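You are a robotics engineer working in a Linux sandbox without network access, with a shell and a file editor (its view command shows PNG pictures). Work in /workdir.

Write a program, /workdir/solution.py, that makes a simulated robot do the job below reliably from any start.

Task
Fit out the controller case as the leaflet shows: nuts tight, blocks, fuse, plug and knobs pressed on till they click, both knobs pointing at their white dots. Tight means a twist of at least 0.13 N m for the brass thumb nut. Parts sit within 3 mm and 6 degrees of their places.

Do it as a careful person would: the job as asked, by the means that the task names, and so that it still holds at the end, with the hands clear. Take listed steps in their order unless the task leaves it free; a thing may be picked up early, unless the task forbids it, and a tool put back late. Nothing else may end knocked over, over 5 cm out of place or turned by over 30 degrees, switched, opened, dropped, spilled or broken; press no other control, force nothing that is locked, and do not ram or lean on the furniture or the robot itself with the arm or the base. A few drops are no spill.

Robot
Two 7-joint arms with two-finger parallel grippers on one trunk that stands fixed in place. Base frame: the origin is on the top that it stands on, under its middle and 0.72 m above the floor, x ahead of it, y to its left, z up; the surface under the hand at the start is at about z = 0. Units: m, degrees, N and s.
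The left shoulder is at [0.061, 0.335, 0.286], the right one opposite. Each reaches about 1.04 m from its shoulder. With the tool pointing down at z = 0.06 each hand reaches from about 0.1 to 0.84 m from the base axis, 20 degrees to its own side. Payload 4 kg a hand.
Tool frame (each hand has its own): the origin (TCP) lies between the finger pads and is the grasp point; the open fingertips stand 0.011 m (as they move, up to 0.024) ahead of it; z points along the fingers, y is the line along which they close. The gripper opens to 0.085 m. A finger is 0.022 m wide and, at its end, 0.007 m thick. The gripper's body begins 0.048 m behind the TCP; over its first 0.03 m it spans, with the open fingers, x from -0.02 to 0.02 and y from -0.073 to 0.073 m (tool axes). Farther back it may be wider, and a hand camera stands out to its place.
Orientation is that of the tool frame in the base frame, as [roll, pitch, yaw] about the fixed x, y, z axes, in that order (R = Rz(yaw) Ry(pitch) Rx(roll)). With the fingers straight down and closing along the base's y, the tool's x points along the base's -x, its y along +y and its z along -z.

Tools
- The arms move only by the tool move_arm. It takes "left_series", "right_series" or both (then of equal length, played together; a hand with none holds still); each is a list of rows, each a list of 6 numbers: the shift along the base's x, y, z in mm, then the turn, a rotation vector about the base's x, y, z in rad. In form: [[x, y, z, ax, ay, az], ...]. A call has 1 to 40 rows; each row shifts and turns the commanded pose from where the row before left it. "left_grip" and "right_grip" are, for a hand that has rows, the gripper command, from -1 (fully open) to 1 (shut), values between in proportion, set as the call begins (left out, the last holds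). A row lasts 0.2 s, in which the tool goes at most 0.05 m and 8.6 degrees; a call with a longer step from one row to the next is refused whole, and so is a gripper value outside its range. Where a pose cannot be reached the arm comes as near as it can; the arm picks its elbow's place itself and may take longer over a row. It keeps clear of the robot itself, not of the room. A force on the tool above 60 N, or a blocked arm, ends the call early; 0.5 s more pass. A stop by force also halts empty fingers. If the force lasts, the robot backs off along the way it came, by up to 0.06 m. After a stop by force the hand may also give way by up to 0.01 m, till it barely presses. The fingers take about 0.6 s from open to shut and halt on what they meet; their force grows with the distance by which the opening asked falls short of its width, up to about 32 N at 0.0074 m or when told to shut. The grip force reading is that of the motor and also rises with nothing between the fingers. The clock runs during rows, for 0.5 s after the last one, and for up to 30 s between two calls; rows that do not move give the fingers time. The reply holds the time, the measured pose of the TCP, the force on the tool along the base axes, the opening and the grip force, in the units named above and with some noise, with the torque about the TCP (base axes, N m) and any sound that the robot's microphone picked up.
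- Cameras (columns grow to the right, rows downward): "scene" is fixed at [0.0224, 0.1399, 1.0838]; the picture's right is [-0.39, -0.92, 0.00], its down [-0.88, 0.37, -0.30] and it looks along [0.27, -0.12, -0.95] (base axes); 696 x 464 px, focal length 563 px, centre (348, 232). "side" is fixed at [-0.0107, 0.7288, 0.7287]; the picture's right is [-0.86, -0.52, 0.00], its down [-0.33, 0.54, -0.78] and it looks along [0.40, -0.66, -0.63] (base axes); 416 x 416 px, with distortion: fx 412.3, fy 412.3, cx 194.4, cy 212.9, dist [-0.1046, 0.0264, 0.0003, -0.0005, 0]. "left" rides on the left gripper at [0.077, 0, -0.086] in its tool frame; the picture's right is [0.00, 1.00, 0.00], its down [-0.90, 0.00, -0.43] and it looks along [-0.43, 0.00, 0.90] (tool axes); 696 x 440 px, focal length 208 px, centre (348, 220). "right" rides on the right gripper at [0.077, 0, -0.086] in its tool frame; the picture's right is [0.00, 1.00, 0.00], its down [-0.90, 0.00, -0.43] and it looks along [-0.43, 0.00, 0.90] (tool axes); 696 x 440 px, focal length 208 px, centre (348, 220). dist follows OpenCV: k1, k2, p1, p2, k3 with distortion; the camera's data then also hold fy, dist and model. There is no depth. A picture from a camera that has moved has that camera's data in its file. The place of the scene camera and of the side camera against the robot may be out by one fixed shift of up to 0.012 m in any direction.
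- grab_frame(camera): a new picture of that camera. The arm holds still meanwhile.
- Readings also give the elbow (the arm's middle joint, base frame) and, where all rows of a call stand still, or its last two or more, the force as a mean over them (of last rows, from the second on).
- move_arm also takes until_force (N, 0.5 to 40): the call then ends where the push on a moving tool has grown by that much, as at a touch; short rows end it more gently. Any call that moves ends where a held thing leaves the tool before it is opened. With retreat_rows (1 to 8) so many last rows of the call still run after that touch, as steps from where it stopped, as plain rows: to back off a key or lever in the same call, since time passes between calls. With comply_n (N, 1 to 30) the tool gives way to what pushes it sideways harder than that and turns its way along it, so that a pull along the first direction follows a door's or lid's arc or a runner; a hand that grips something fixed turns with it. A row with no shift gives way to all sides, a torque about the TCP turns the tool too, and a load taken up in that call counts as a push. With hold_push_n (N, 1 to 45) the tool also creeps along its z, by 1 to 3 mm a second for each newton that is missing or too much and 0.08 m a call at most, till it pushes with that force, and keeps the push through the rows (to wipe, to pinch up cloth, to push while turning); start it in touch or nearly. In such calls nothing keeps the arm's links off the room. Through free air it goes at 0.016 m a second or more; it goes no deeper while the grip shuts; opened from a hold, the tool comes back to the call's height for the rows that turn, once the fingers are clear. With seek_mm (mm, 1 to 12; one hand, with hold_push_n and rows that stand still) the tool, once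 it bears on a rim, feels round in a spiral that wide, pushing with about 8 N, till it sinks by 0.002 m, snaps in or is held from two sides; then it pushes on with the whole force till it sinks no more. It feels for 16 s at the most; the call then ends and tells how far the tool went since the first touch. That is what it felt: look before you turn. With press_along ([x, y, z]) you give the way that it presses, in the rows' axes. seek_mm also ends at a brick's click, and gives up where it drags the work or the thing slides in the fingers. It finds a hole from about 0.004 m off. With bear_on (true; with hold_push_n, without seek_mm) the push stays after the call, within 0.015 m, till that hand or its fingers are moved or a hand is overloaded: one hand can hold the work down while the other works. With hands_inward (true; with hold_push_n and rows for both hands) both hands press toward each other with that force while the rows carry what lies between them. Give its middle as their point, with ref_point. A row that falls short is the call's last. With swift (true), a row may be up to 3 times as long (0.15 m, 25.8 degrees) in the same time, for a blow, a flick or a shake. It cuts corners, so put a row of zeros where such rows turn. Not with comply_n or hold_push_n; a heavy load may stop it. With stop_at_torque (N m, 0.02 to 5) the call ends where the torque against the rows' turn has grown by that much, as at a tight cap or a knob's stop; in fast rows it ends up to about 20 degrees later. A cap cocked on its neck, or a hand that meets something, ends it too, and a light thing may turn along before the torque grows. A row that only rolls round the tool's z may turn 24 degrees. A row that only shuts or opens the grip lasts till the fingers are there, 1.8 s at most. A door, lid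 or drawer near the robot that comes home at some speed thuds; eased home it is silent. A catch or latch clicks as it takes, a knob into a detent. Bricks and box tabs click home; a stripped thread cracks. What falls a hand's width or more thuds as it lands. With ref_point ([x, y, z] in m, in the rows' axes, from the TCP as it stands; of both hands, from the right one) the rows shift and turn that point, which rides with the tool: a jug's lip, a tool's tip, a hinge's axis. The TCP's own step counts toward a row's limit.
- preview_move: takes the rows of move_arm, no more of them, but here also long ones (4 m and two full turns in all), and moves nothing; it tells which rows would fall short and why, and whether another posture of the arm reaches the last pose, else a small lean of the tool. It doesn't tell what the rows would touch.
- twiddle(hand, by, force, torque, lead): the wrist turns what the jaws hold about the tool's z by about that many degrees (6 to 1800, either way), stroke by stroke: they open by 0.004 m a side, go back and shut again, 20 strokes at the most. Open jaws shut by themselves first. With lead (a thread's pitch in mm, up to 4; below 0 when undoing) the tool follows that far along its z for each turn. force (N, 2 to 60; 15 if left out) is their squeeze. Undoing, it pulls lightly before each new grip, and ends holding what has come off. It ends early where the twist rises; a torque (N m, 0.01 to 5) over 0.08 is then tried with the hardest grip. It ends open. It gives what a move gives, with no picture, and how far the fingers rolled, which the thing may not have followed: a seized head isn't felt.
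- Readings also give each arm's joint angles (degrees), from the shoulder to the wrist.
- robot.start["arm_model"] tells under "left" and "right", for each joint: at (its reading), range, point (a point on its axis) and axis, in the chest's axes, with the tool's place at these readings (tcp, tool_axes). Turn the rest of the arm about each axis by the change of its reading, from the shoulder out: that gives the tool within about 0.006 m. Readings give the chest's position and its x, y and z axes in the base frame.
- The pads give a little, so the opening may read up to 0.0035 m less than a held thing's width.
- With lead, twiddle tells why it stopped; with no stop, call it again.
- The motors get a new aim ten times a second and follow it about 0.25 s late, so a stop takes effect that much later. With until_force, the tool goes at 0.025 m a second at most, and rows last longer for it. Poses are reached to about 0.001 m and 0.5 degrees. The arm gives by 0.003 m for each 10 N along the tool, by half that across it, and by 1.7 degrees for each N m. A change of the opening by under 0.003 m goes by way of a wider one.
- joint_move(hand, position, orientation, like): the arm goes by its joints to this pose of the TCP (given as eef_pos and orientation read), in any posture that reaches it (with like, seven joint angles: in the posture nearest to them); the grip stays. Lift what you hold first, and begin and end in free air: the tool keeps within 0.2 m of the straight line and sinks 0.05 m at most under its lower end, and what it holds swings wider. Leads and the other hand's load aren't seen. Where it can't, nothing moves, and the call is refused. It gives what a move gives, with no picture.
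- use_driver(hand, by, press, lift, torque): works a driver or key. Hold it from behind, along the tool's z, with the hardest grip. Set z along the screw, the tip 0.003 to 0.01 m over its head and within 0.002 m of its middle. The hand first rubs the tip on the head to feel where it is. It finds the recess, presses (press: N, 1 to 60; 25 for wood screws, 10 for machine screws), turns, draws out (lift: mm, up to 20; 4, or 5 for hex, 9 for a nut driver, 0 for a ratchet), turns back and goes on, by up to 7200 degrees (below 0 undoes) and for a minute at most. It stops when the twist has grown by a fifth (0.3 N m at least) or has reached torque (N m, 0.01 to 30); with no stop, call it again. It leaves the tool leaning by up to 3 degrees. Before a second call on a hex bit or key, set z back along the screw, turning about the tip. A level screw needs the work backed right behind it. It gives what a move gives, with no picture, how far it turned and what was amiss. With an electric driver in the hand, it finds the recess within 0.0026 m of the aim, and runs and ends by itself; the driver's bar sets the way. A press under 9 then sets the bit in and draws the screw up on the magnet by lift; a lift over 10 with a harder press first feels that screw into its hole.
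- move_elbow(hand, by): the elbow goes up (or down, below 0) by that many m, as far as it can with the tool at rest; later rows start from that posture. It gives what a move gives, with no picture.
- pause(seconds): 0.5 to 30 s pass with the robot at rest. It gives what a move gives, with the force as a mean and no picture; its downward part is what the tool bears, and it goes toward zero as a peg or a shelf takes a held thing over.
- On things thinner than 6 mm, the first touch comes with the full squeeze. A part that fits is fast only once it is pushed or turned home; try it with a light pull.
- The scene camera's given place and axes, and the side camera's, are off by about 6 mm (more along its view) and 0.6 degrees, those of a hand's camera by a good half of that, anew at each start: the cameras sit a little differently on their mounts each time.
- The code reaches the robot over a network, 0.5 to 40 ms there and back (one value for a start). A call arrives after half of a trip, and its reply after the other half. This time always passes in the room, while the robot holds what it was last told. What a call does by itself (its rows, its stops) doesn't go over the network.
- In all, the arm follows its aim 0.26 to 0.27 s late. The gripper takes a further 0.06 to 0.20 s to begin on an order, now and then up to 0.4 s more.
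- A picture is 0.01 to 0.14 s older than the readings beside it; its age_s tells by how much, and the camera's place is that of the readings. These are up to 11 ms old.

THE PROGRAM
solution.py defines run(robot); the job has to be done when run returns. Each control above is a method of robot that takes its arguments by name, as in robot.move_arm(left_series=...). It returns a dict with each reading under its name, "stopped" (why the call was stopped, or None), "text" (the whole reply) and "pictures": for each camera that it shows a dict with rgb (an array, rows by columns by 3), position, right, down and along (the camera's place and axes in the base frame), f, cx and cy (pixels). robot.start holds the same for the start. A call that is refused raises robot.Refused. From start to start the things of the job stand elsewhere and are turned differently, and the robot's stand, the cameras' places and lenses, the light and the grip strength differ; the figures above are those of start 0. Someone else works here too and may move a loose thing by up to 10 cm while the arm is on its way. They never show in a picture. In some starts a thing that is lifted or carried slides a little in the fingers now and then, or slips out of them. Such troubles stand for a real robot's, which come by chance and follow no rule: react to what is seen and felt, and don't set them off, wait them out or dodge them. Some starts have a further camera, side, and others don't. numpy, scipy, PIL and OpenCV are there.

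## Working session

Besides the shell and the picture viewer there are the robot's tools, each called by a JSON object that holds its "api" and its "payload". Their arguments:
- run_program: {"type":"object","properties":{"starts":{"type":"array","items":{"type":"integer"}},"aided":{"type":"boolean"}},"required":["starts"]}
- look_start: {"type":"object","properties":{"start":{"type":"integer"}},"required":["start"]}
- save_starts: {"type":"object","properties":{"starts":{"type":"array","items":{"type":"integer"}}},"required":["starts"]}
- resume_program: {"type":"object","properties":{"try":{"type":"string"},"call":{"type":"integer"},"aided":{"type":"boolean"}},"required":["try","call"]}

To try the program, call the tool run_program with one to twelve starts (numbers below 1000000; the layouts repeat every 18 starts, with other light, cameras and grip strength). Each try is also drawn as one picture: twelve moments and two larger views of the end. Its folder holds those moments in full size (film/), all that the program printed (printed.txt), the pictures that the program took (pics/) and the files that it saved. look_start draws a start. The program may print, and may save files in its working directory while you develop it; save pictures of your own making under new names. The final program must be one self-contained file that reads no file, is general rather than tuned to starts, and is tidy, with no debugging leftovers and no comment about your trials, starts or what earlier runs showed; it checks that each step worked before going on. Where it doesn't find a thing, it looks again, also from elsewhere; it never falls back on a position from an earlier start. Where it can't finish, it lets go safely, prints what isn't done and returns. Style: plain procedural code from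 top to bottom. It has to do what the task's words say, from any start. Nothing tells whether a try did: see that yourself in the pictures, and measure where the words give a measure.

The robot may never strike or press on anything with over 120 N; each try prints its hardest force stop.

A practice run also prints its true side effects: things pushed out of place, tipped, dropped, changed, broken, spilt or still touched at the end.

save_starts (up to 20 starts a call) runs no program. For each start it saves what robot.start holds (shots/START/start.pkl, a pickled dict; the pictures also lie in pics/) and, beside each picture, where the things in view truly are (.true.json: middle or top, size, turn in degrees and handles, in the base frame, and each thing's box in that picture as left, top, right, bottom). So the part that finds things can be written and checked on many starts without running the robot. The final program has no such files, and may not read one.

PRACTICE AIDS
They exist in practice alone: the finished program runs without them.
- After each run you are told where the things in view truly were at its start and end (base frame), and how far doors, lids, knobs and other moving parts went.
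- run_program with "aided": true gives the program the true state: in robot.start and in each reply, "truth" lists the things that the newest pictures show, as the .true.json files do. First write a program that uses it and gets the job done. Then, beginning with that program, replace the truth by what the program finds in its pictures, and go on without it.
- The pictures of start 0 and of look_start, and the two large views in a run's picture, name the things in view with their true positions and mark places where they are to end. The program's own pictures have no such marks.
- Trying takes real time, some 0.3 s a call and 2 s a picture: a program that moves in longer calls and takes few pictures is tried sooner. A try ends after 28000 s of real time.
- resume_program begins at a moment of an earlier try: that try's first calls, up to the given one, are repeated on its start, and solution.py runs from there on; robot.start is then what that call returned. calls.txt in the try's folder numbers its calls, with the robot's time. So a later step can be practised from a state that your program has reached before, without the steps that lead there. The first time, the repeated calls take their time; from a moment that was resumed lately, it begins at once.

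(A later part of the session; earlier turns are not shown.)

View /workdir/tmp/scenes0.png

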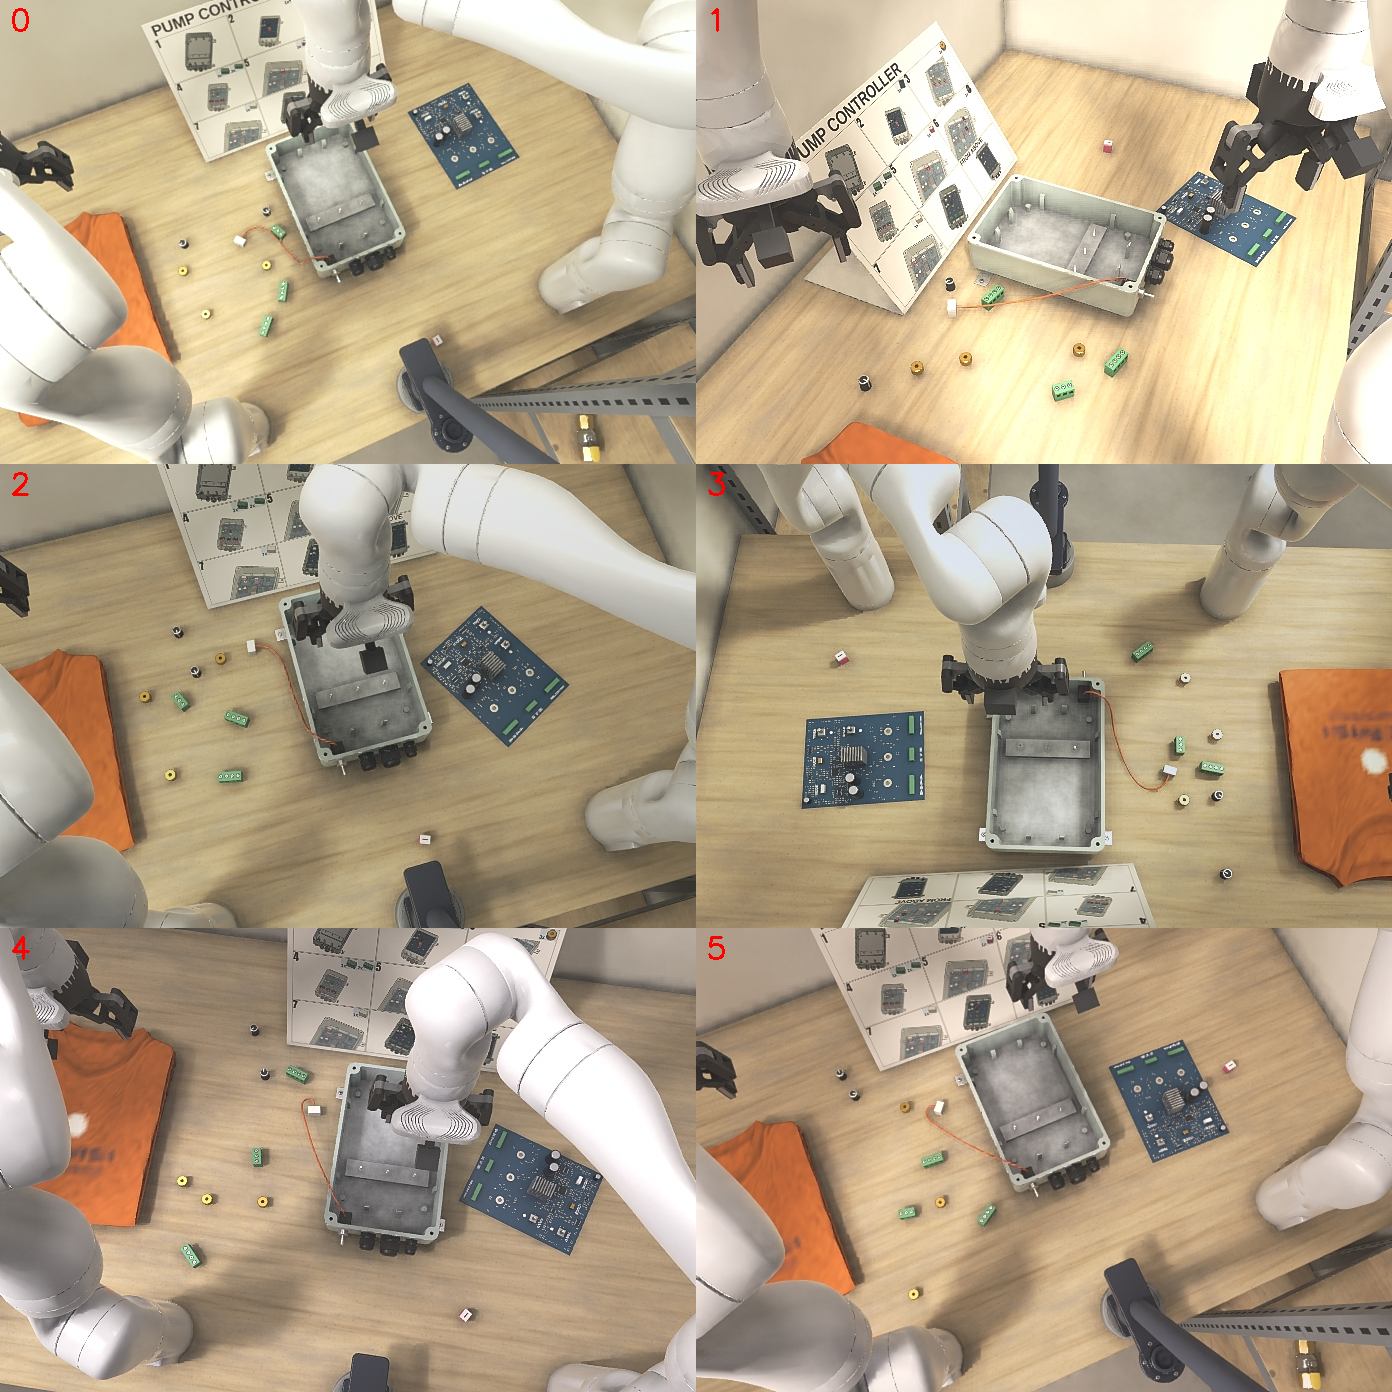

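View /workdir/tmp/scenes1.png

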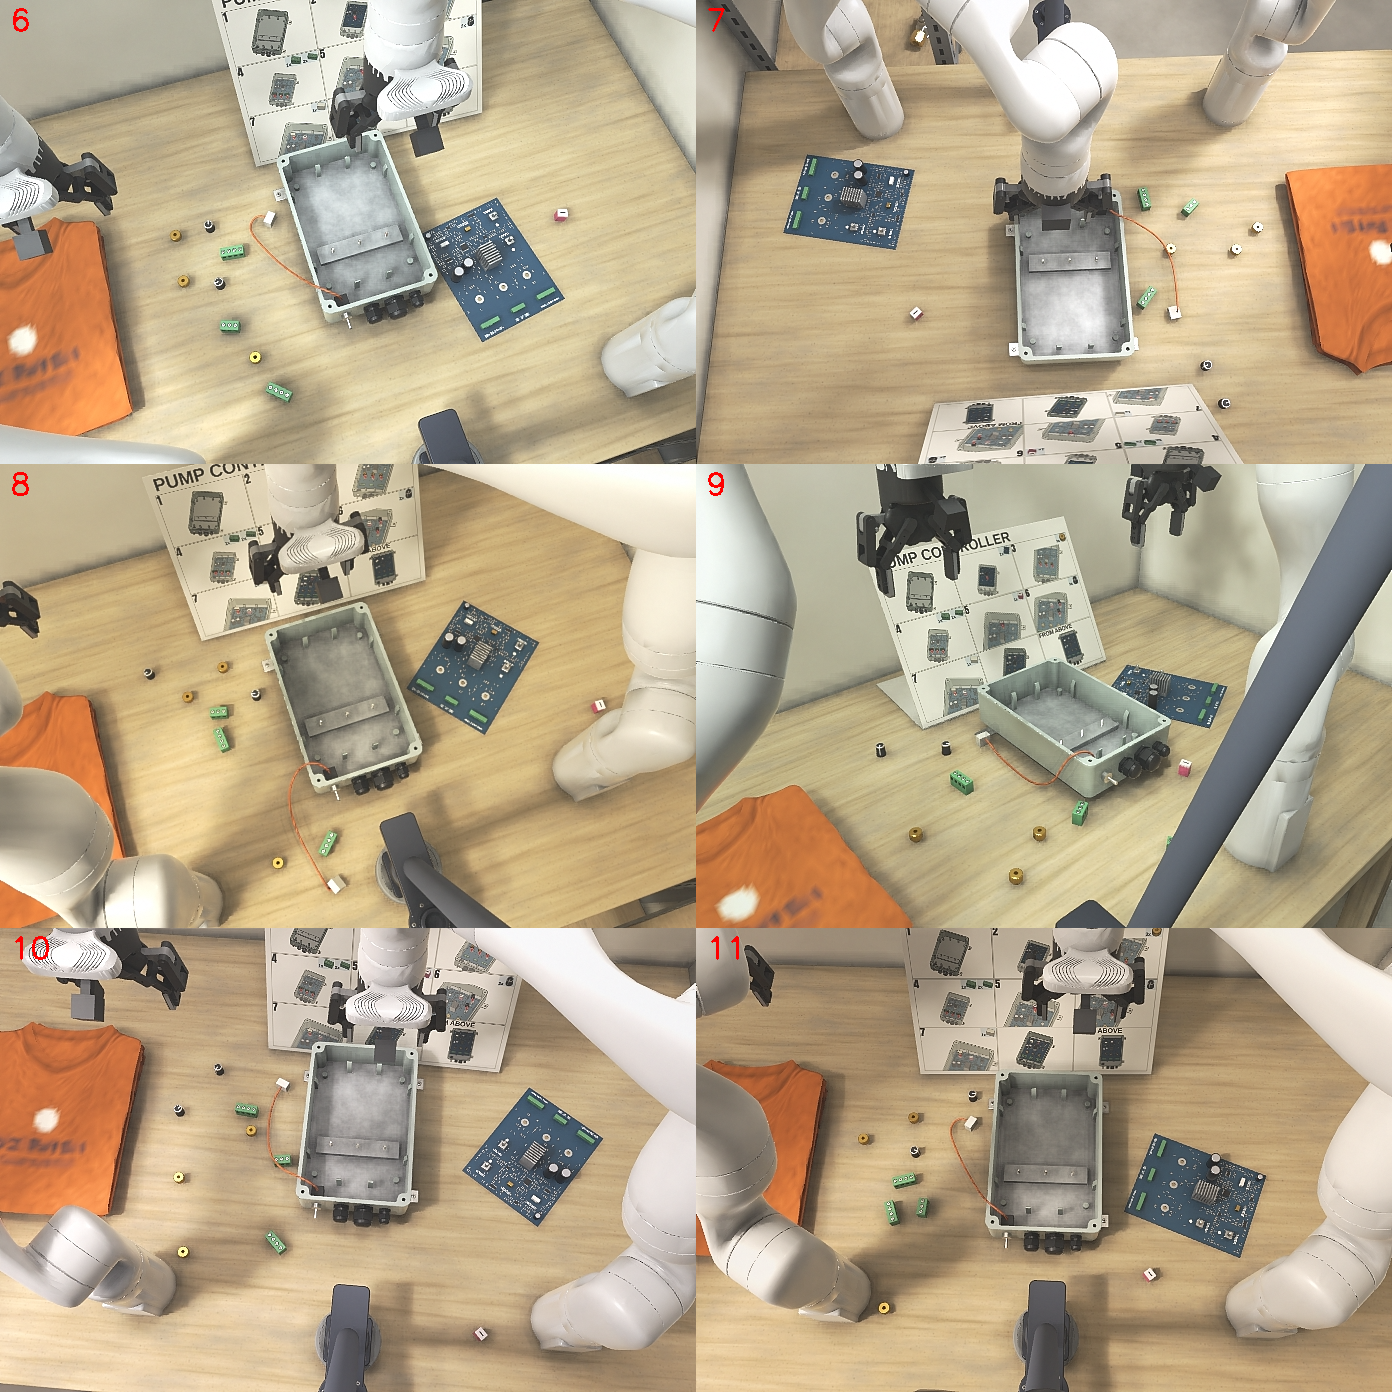

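View /workdir/tmp/scenes2.png

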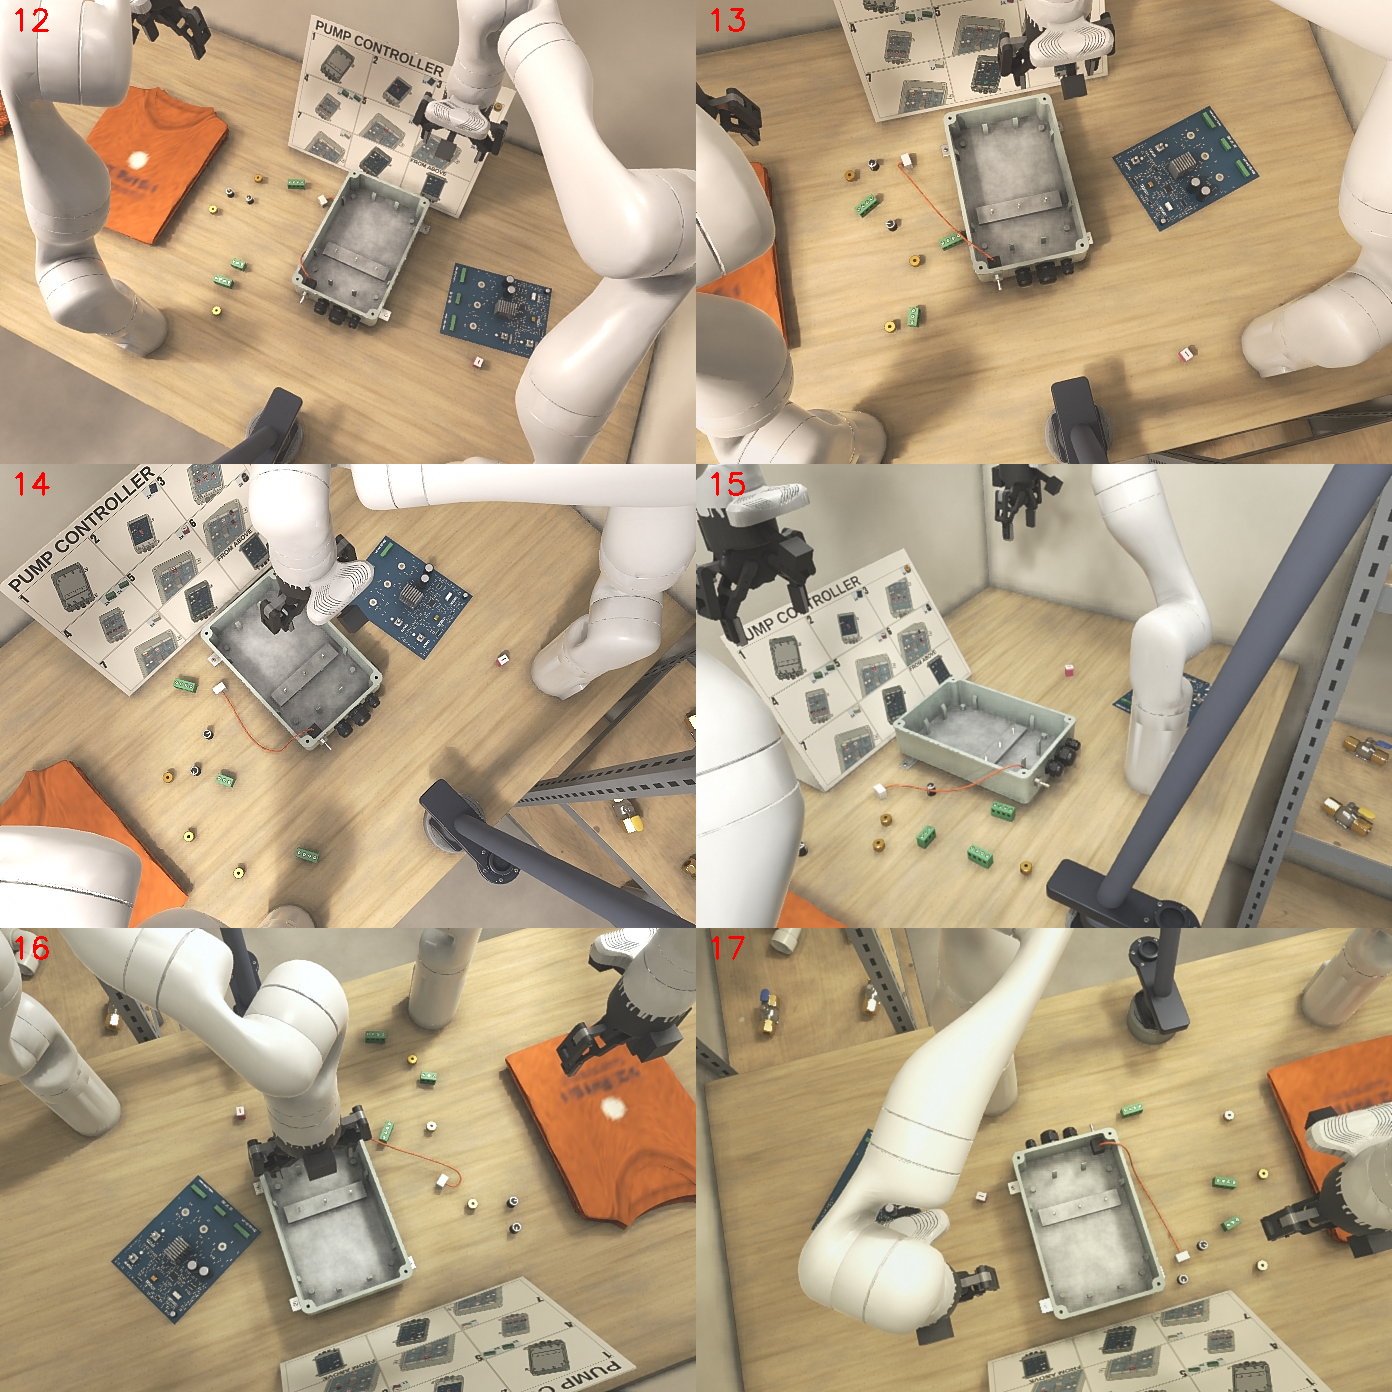

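```bash
cd /workdir; cat > tmp/truth.py <<'E'
import json,glob,pickle,numpy as np
def things(s):
    out=[]
    for f in sorted(glob.glob(f'/workdir/shots/{s}/pics/*.true.json')):
        for t in json.load(open(f))['things']:
            if not any(o['name']==t['name'] and np.allclose(o['centre'],t['centre'],atol=0.002) for o in out): out.append(t)
    return out
if __name__=='__main__':
    ab={'circuit board':'B','brass thumb nut':'n','four-way terminal block':'b4','three-way terminal block':'b3','pointer knob':'k','cube fuse':'F','switch plug':'P','controller leaflet':'L'}
    for s in range(18):
        T=things(s); st=pickle.load(open(f'/workdir/shots/{s}/start.pkl','rb'))
        lead=[t for t in T if 'lead' in t['name']]
        c=np.array(lead[0]['corners'][0][:2])+[0.1175,-0.057] if lead else None
        print(s,'case',np.round(c,3),' '.join(f"{ab[t['name']]}({t['centre'][0]:.2f},{t['centre'][1]:.2f}"+(f",{t['yaw']+90:.0f}" if ab[t['name']] not in 'nk' else '')+')' for t in T if t['name'] in ab), 'LH',np.round(st['left_eef_pos'],2),'RH',np.round(st['right_eef_pos'],2), list(st['pictures']))
E
python tmp/truth.py
```

```text
0 case [0.394 0.011] B(0.43,-0.30,5) n(0.28,0.32) n(0.38,0.34) n(0.33,0.18) b4(0.22,0.23,49) b3(0.38,0.14,-62) b4(0.27,0.17,61) k(0.43,0.14) k(0.43,0.32) F(0.06,-0.06,96) P(0.39,0.21,130) L(0.68,0.01,0) LH [0.45 0.43 0.35] RH [0.38 0.   0.37] ['scene', 'right', 'left', 'side']
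1 case [ 0.69 -0.52] B(0.69,-0.73,28) n(0.52,-0.36) n(0.56,-0.20) n(0.58,-0.13) b4(0.48,-0.40,27) b3(0.46,-0.31,-4) b4(0.66,-0.28,30) k(0.71,-0.22) k(0.58,-0.06) F(0.94,-0.61,-35) P(0.66,-0.21,73) LH [ 0.54 -0.04  0.31] RH [ 0.41 -0.52  0.36] ['scene', 'right', 'left', 'side']
2 case [0.399 0.02 ] B(0.34,-0.22,29) n(0.31,0.34) n(0.45,0.35) n(0.48,0.22) b4(0.28,0.24,168) b3(0.43,0.30,114) b4(0.38,0.21,-36) k(0.47,0.26) k(0.55,0.28) F(0.11,-0.03,159) P(0.49,0.16,84) L(0.68,0.01,0) LH [0.46 0.43 0.38] RH [0.38 0.02 0.27] ['scene', 'right', 'left', 'side']
3 case [0.394 0.011] B(0.38,-0.30,-84) n(0.23,0.25) n(0.33,0.30) n(0.44,0.24) b4(0.18,0.17,39) b3(0.35,0.23,88) b4(0.39,0.28,170) k(0.43,0.29) k(0.56,0.30) F(0.20,-0.36,218) P(0.39,0.21,164) L(0.66,-0.05,4) LH [0.49 0.46 0.33] RH [ 0.37 -0.04  0.31] ['scene', 'right', 'left', 'side']
4 case [0.394 0.011] B(0.38,-0.24,251) n(0.29,0.21) n(0.30,0.35) n(0.28,0.30) b4(0.18,0.31,-46) b3(0.36,0.23,102) b4(0.53,0.19,-20) k(0.60,0.28) k(0.52,0.25) F(0.15,-0.14,237) P(0.46,0.15,190) L(0.68,0.01,0) LH [0.45 0.44 0.28] RH [ 0.38 -0.02  0.29] ['scene', 'right', 'left', 'side']
5 case [0.394 0.011] B(0.31,-0.23,178) n(0.17,0.33) n(0.30,0.23) n(0.49,0.22) b4(0.24,0.16,32) b3(0.30,0.29,-13) b4(0.38,0.21,-5) k(0.55,0.30) k(0.60,0.31) F(0.32,-0.36,189) P(0.46,0.17,231) L(0.67,0.03,-2) LH [0.45 0.43 0.35] RH [ 0.46 -0.06  0.27] ['scene', 'right', 'left', 'side']
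6 case [0.394 0.011] B(0.27,-0.18,9) n(0.24,0.22) n(0.40,0.30) n(0.48,0.29) b4(0.18,0.20,-42) b3(0.30,0.24,-20) b4(0.42,0.21,-7) k(0.48,0.24) k(0.38,0.24) F(0.32,-0.33,-20) P(0.46,0.14,231) L(0.66,-0.08,-3) LH [0.4  0.37 0.3 ] RH [ 0.37 -0.03  0.33] ['scene', 'right', 'left', 'side']
7 case [0.394 0.011] B(0.23,-0.38,79) n(0.31,0.35) n(0.35,0.30) n(0.34,0.19) b4(0.25,0.15,98) b3(0.27,0.23,44) b4(0.43,0.14,229) k(0.55,0.23) k(0.61,0.25) F(0.44,-0.25,222) P(0.46,0.18,99) L(0.68,-0.01,2) LH [0.47 0.42 0.37] RH [ 0.38 -0.03  0.29] ['scene', 'right', 'left', 'side']
8 case [0.13  0.061] B(0.29,-0.23,-51) n(0.08,0.19) n(0.39,0.25) n(0.42,0.18) b4(0.08,0.10,225) b3(0.34,0.21,-15) b4(0.30,0.22,-84) k(0.36,0.14) k(0.45,0.31) F(0.15,-0.40,267) P(0.02,0.11,-69) L(0.57,-0.01,-2) LH [0.43 0.43 0.29] RH [0.38 0.02 0.31] ['scene', 'right', 'left', 'side']
9 case [ 0.41 -0.25] B(0.40,-0.53,25) n(0.26,-0.11) n(0.22,-0.04) n(0.36,0.02) b4(0.11,-0.23,124) b3(0.25,-0.18,208) b4(0.41,-0.09,95) k(0.50,-0.12) k(0.57,-0.03) F(0.22,-0.37,-70) P(0.48,-0.18,-2) L(0.66,-0.34,-3) LH [ 0.45 -0.08  0.32] RH [ 0.41 -0.49  0.31] ['scene', 'right', 'left', 'side']
10 case [0.344 0.011] B(0.34,-0.29,145) n(0.12,0.28) n(0.34,0.20) n(0.24,0.31) b4(0.15,0.13,-45) b3(0.29,0.14,9) b4(0.38,0.21,-6) k(0.45,0.27) k(0.37,0.33) F(0.03,-0.20,-48) P(0.43,0.15,-25) L(0.59,-0.03,-2) LH [0.36 0.29 0.38] RH [ 0.38 -0.02  0.3 ] ['scene', 'right', 'left', 'side']
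11 case [0.294 0.011] B(0.25,-0.25,249) n(0.04,0.26) n(0.33,0.33) n(0.37,0.25) b4(0.19,0.26,111) b3(0.20,0.21,86) b4(0.25,0.25,17) k(0.30,0.24) k(0.41,0.15) F(0.10,-0.16,128) P(0.36,0.14,240) L(0.56,0.04,2) LH [0.42 0.45 0.29] RH [ 0.37 -0.03  0.35] ['scene', 'right', 'left', 'side']
12 case [0.404 0.029] B(0.40,-0.29,-81) n(0.15,0.22) n(0.45,0.29) n(0.34,0.34) b4(0.21,0.24,6) b3(0.26,0.23,3) b4(0.48,0.21,23) k(0.40,0.28) k(0.40,0.33) F(0.28,-0.29,268) P(0.47,0.14,145) L(0.66,0.06,-1) LH [0.48 0.41 0.35] RH [ 0.54 -0.08  0.28] ['scene', 'right', 'left', 'side']
13 case [0.394 0.011] B(0.38,-0.29,106) n(0.22,0.25) n(0.32,0.19) n(0.49,0.28) b4(0.34,0.13,193) b3(0.23,0.21,73) b4(0.43,0.26,31) k(0.50,0.23) k(0.39,0.22) F(0.07,-0.19,113) P(0.49,0.18,-82) L(0.68,0.01,0) LH [0.45 0.38 0.28] RH [ 0.45 -0.07  0.27] ['scene', 'right', 'left', 'side']
14 case [0.408 0.072] B(0.35,-0.23,189) n(0.19,0.32) n(0.29,0.35) n(0.40,0.31) b4(0.13,0.22,120) b3(0.32,0.24,-64) b4(0.50,0.18,-59) k(0.41,0.21) k(0.37,0.27) F(0.14,-0.27,-13) P(0.45,0.14,-7) L(0.66,0.06,2) LH [0.45 0.51 0.36] RH [ 0.37 -0.04  0.29] ['scene', 'right', 'left', 'side']
15 case [ 0.344 -0.239] B(0.11,-0.57,257) n(0.15,-0.05) n(0.37,0.02) n(0.39,-0.02) b4(0.22,-0.03,89) b3(0.31,-0.02,1) b4(0.24,-0.13,-83) k(0.37,-0.11) k(0.47,0.09) F(0.34,-0.55,132) P(0.44,-0.06,72) L(0.62,-0.23,-1) LH [0.46 0.03 0.38] RH [ 0.49 -0.61  0.29] ['scene', 'right', 'left', 'side']
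16 case [0.394 0.011] B(0.35,-0.23,-61) n(0.15,0.25) n(0.45,0.25) n(0.29,0.23) b4(0.09,0.20,-21) b3(0.20,0.27,153) b4(0.28,0.15,49) k(0.47,0.31) k(0.51,0.30) F(0.15,-0.08,260) P(0.39,0.21,217) L(0.68,0.07,0) LH [0.38 0.39 0.33] RH [ 0.38 -0.    0.29] ['scene', 'right', 'left', 'side']
17 case [ 0.352 -0.22 ] B(0.20,-0.57,-40) n(0.22,0.07) n(0.34,0.09) n(0.49,0.03) b4(0.17,-0.10,2) b3(0.41,0.00,13) b4(0.34,0.02,-24) k(0.47,-0.11) k(0.43,-0.06) F(0.25,-0.40,-31) P(0.44,-0.10,6) L(0.61,-0.24,0) LH [ 0.46 -0.02  0.36] RH [ 0.42 -0.46  0.27] ['scene', 'right', 'left', 'side']
```

```bash
cd /workdir; cat runs/011_start0/printed.txt | cut -c1-330 | head -70; ls runs/011_start0 runs/011_start0/pics | head -60
```

```text
twiddle pos [0.365, 0.0104, 0.0612] [-179.8, -0.3, -105.6] F [0.7, -0.5, -0.4] T [-0.03, -0.02, 0.0] gap 0.0264 0.1 | the twist at the wrist rose to the torque asked for ['fingers rolled: 192.0', 'strokes: 4'] 247.1
[('stopped', 'the twist at the wrist rose to the torque asked for'), ('time_s', 247.1), ('fingers rolled', 192.0), ('strokes', 4)]
jm left [0.265 0.173 0.13 ] err [0.  0.  0.2] [ 0.   0.2 -0.1] dq [ 1. -0.  2. -0. -1.  0.  2.] q7 -127 dt 9.2 None
jm left [0.265 0.173 0.075] err [ 0.2 -0.2  0. ] [ 0.2 -0.1  0.2] dq [-1. -0. -1. -0.  1.  0. -1.] q7 -8 dt 6.7 None
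   settled 3 [ 0.5 -0.1  0.7]
grip pos [0.2652, 0.1731, 0.0315] [-179.8, -0.2, -28.7] F [0.3, 0.7, -0.2] T [0.01, -0.01, -0.03] gap 0.0152 32.2 |  [] 271.2
jm left [0.324 0.063 0.142] err [ 0.  -0.3 -0.1] [ 0.1 -0.1 -0.1] dq [-1.  0. -1. -0.  1.  0. -1.] q7 45 dt 3.5 None
   settled 0 [ 0.  -0.1  0.2]
touch pos [0.3243, 0.0623, 0.0678] [-179.8, -0.4, -90.0] F [2.8, -0.6, -3.0] T [-0.18, -0.04, -0.03] gap 0.0151 31.7 | stopped in row 8 (left hand): the force on the tool changed by as much as was asked; the commanded pose now lies on the row's line, as far along as th ['heard: snap'] 280.2
  underside over board 0.0023
move_arm pos [0.3244, 0.0604, 0.0668] [-179.9, 4.6, -89.9] F [-3.7, -11.1, 2.9] T [-0.01, 0.09, 0.12] gap 0.0151 32.0 |  ['the left tool went since the first touch: [0.0001, -0.0016, -0.0011]'] 297.4
  underside over board 0.0013
pull pos [0.3244, 0.0604, 0.0668] [180.0, 4.7, -89.9] F [1.0, -1.2, -0.1] T [0.01, -0.03, 0.01] gap 0.0151 31.7 | stopped in row 2 (left hand): the force on the tool changed by as much as was asked; the commanded pose now lies on the row's line, as far along as th [] 298.4
jm left [0.433 0.318 0.13 ] err [-0.2  0.   0.4] [-0.2  0.1  0.2] dq [-0. -0.  0. -0. -0.  0.  0.] q7 -92 dt 7.3 None
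jm left [0.433 0.318 0.075] err [0.5 0.  0. ] [-0.   0.1 -0.1] dq [ 1. -0.  2. -0. -2.  0.  2.] q7 -119 dt 2.0 None
   settled 3 [ 0.1 -0.3 -0.1]
grip pos [0.433, 0.3177, 0.0309] [179.7, 0.4, 116.9] F [0.2, 0.3, -0.9] T [0.02, 0.0, -0.03] gap 0.0151 31.5 |  [] 317.2
jm left [ 0.477 -0.039  0.141] err [ 0.5 -0.1 -0.1] [ 0.1 -0.  -0.1] dq [-2.  0. -3. -0.  2.  0. -1.] q7 138 dt 13.6 None
   settled 1 [-0.  -0.2 -0.7]
touch pos [0.4767, -0.0379, 0.0841] [179.9, 0.0, 179.9] F [-0.3, -0.1, 0.8] T [0.04, -0.01, 0.01] gap 0.0151 32.0 | stopped in row 5 (left hand): the force on the tool changed by as much as was asked; the commanded pose now lies on the row's line, as far along as th [] 336.3
  underside over board 0.0192
move_arm pos [0.4783, -0.0404, 0.0708] [-179.8, 0.1, 180.0] F [-0.2, 0.2, -0.3] T [0.01, -0.05, -0.02] gap 0.0151 31.5 | stopped in row 3 (left hand): it sank and bears again, or is held from two sides; the commanded pose is now the measured one ['the left tool went since the first touch: [0.0014, -0.0024, -0.0132]', 'heard: sna
  underside over board 0.0059
pull pos [0.4783, -0.0404, 0.0708] [-179.9, 0.1, 180.0] F [-0.1, 0.7, -0.9] T [-0.01, -0.04, 0.0] gap 0.0151 32.1 | stopped in row 4 (left hand): the force on the tool changed by as much as was asked; the commanded pose now lies on the row's line, as far along as th [] 341.4
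jm left [0.36 0.45 0.3 ] err [-0.4  0.6  0.3] [ 0.  -0.   0.2] dq [ 6. -0.  7.  0. -0.  0.  1.] q7 -68 dt 11.0 None
jm right [ 0.064 -0.058  0.13 ] err [-0.5  0.   0.1] [-0.1 -0.2  0.1] dq [-5.  0. -5. -0.  2.  0. -3.] q7 91 dt 3.0 None
jm right [ 0.064 -0.058  0.075] err [ 0.   0.2 -0.1] [-0.   0.2 -0.2] dq [-2.  0. -2. -0.  2.  0. -1.] q7 97 dt 1.4 None
   settled 3 [-0.3  0.   0.6]
grip pos [0.0637, -0.058, 0.0315] [-179.8, -0.1, -173.9] F [0.9, -0.4, 0.1] T [-0.01, 0.01, 0.01] gap 0.0134 32.0 |  [] 366.1
jm right [0.477 0.011 0.142] err [ 0.1 -0.2 -0.1] [-0.2  0.1 -0.2] dq [-1.  0. -1. -0.  1.  0. -1.] q7 51 dt 3.1 None
   settled 3 [-0.3 -1.1 -0.4]
touch pos [0.4775, 0.0096, 0.0715] [-179.9, 0.4, 89.9] F [1.2, -2.4, 0.1] T [-0.05, -0.06, 0.02] gap 0.0129 32.0 | stopped in row 5 (right hand): the force on the tool changed by as much as was asked; the commanded pose now lies on the row's line, as far along as t [] 377.1
  underside over board 0.006
move_arm pos [0.4778, 0.0093, 0.0649] [-179.8, -0.7, 90.1] F [0.1, -0.2, 0.7] T [-0.02, -0.03, -0.01] gap 0.0129 31.5 | stopped in row 3 (right hand): it sank and bears again, or is held from two sides; the commanded pose is now the measured one ['the right tool went since the first touch: [0.0001, -0.0006, -0.0059]', 'heard: sn
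  underside over board -0.0006
pull pos [0.4778, 0.0093, 0.065] [-179.8, -0.7, 90.1] F [-0.1, -1.6, -0.7] T [-0.04, -0.02, 0.0] gap 0.0129 31.9 | stopped in row 4 (right hand): the force on the tool changed by as much as was asked; the commanded pose now lies on the row's line, as far along as t [] 383.1
runs/011_start0:
calls.txt
film
film.png
pics
printed.txt
shots.pkl
solution.py

runs/011_start0/pics:
093_left.json
093_left.png
097_left.json
097_left.png
105_left.json
105_left.png
108_left.json
108_left.png
113_left.json
113_left.png
117_left.json
117_left.png
119_left.json
119_left.png
122_left.json
122_left.png
131_left.json
131_left.png
136_left.json
136_left.png
139_left.json
139_left.png
143_left.json
143_left.png
147_right.json
147_right.png
150_right.json
150_right.png
158_right.json
158_right.png
166_right.json
166_right.png
169_right.json
169_right.png
173_right.json
173_right.png
```

```bash
cd /workdir; python - <<'E'
import pickle,numpy as np,cv2
from vis0 import *
S=pickle.load(open('runs/011_start0/shots.pkl','rb'))
print([(s['tag'],s['cam']) for s in S])
ims=[cv2.resize(s['pic']['rgb'][220:400,258:438],None,fx=2.5,fy=2.5,interpolation=cv2.INTER_CUBIC) for s in S]
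while len(ims)%4: ims.append(ims[0]*0)
im=np.vstack([np.hstack(ims[i:i+4]) for i in range(0,len(ims),4)])
cv2.imwrite('tmp/a.png',im[...,::-1])
S=pickle.load(open('runs/003_start0/shots.pkl','rb'))
print([(s['tag'],s['cam']) for s in S])
ims=[s['pic']['rgb'] for s in S if s['cam'] in('left','right')][:6]
im=np.vstack([np.hstack(ims[i:i+2]) for i in range(0,6,2)])
cv2.imwrite('tmp/b.png',im[...,::-1])
E
```

```text
[('four-way terminal block', 'left'), ('four-way terminal block', 'left'), ('four-way terminal block', 'left'), ('four-way terminal block', 'left'), ('pointer knob', 'left'), ('pointer knob', 'left'), ('pointer knob', 'left'), ('pointer knob', 'left'), ('cube fuse', 'right'), ('cube fuse', 'right'), ('cube fuse', 'right'), ('cube fuse', 'right')]Traceback (most recent call last):
  File "<stdin>", line 9, in <module>
FileNotFoundError: [Errno 2] No such file or directory: 'runs/003_start0/shots.pkl'
```

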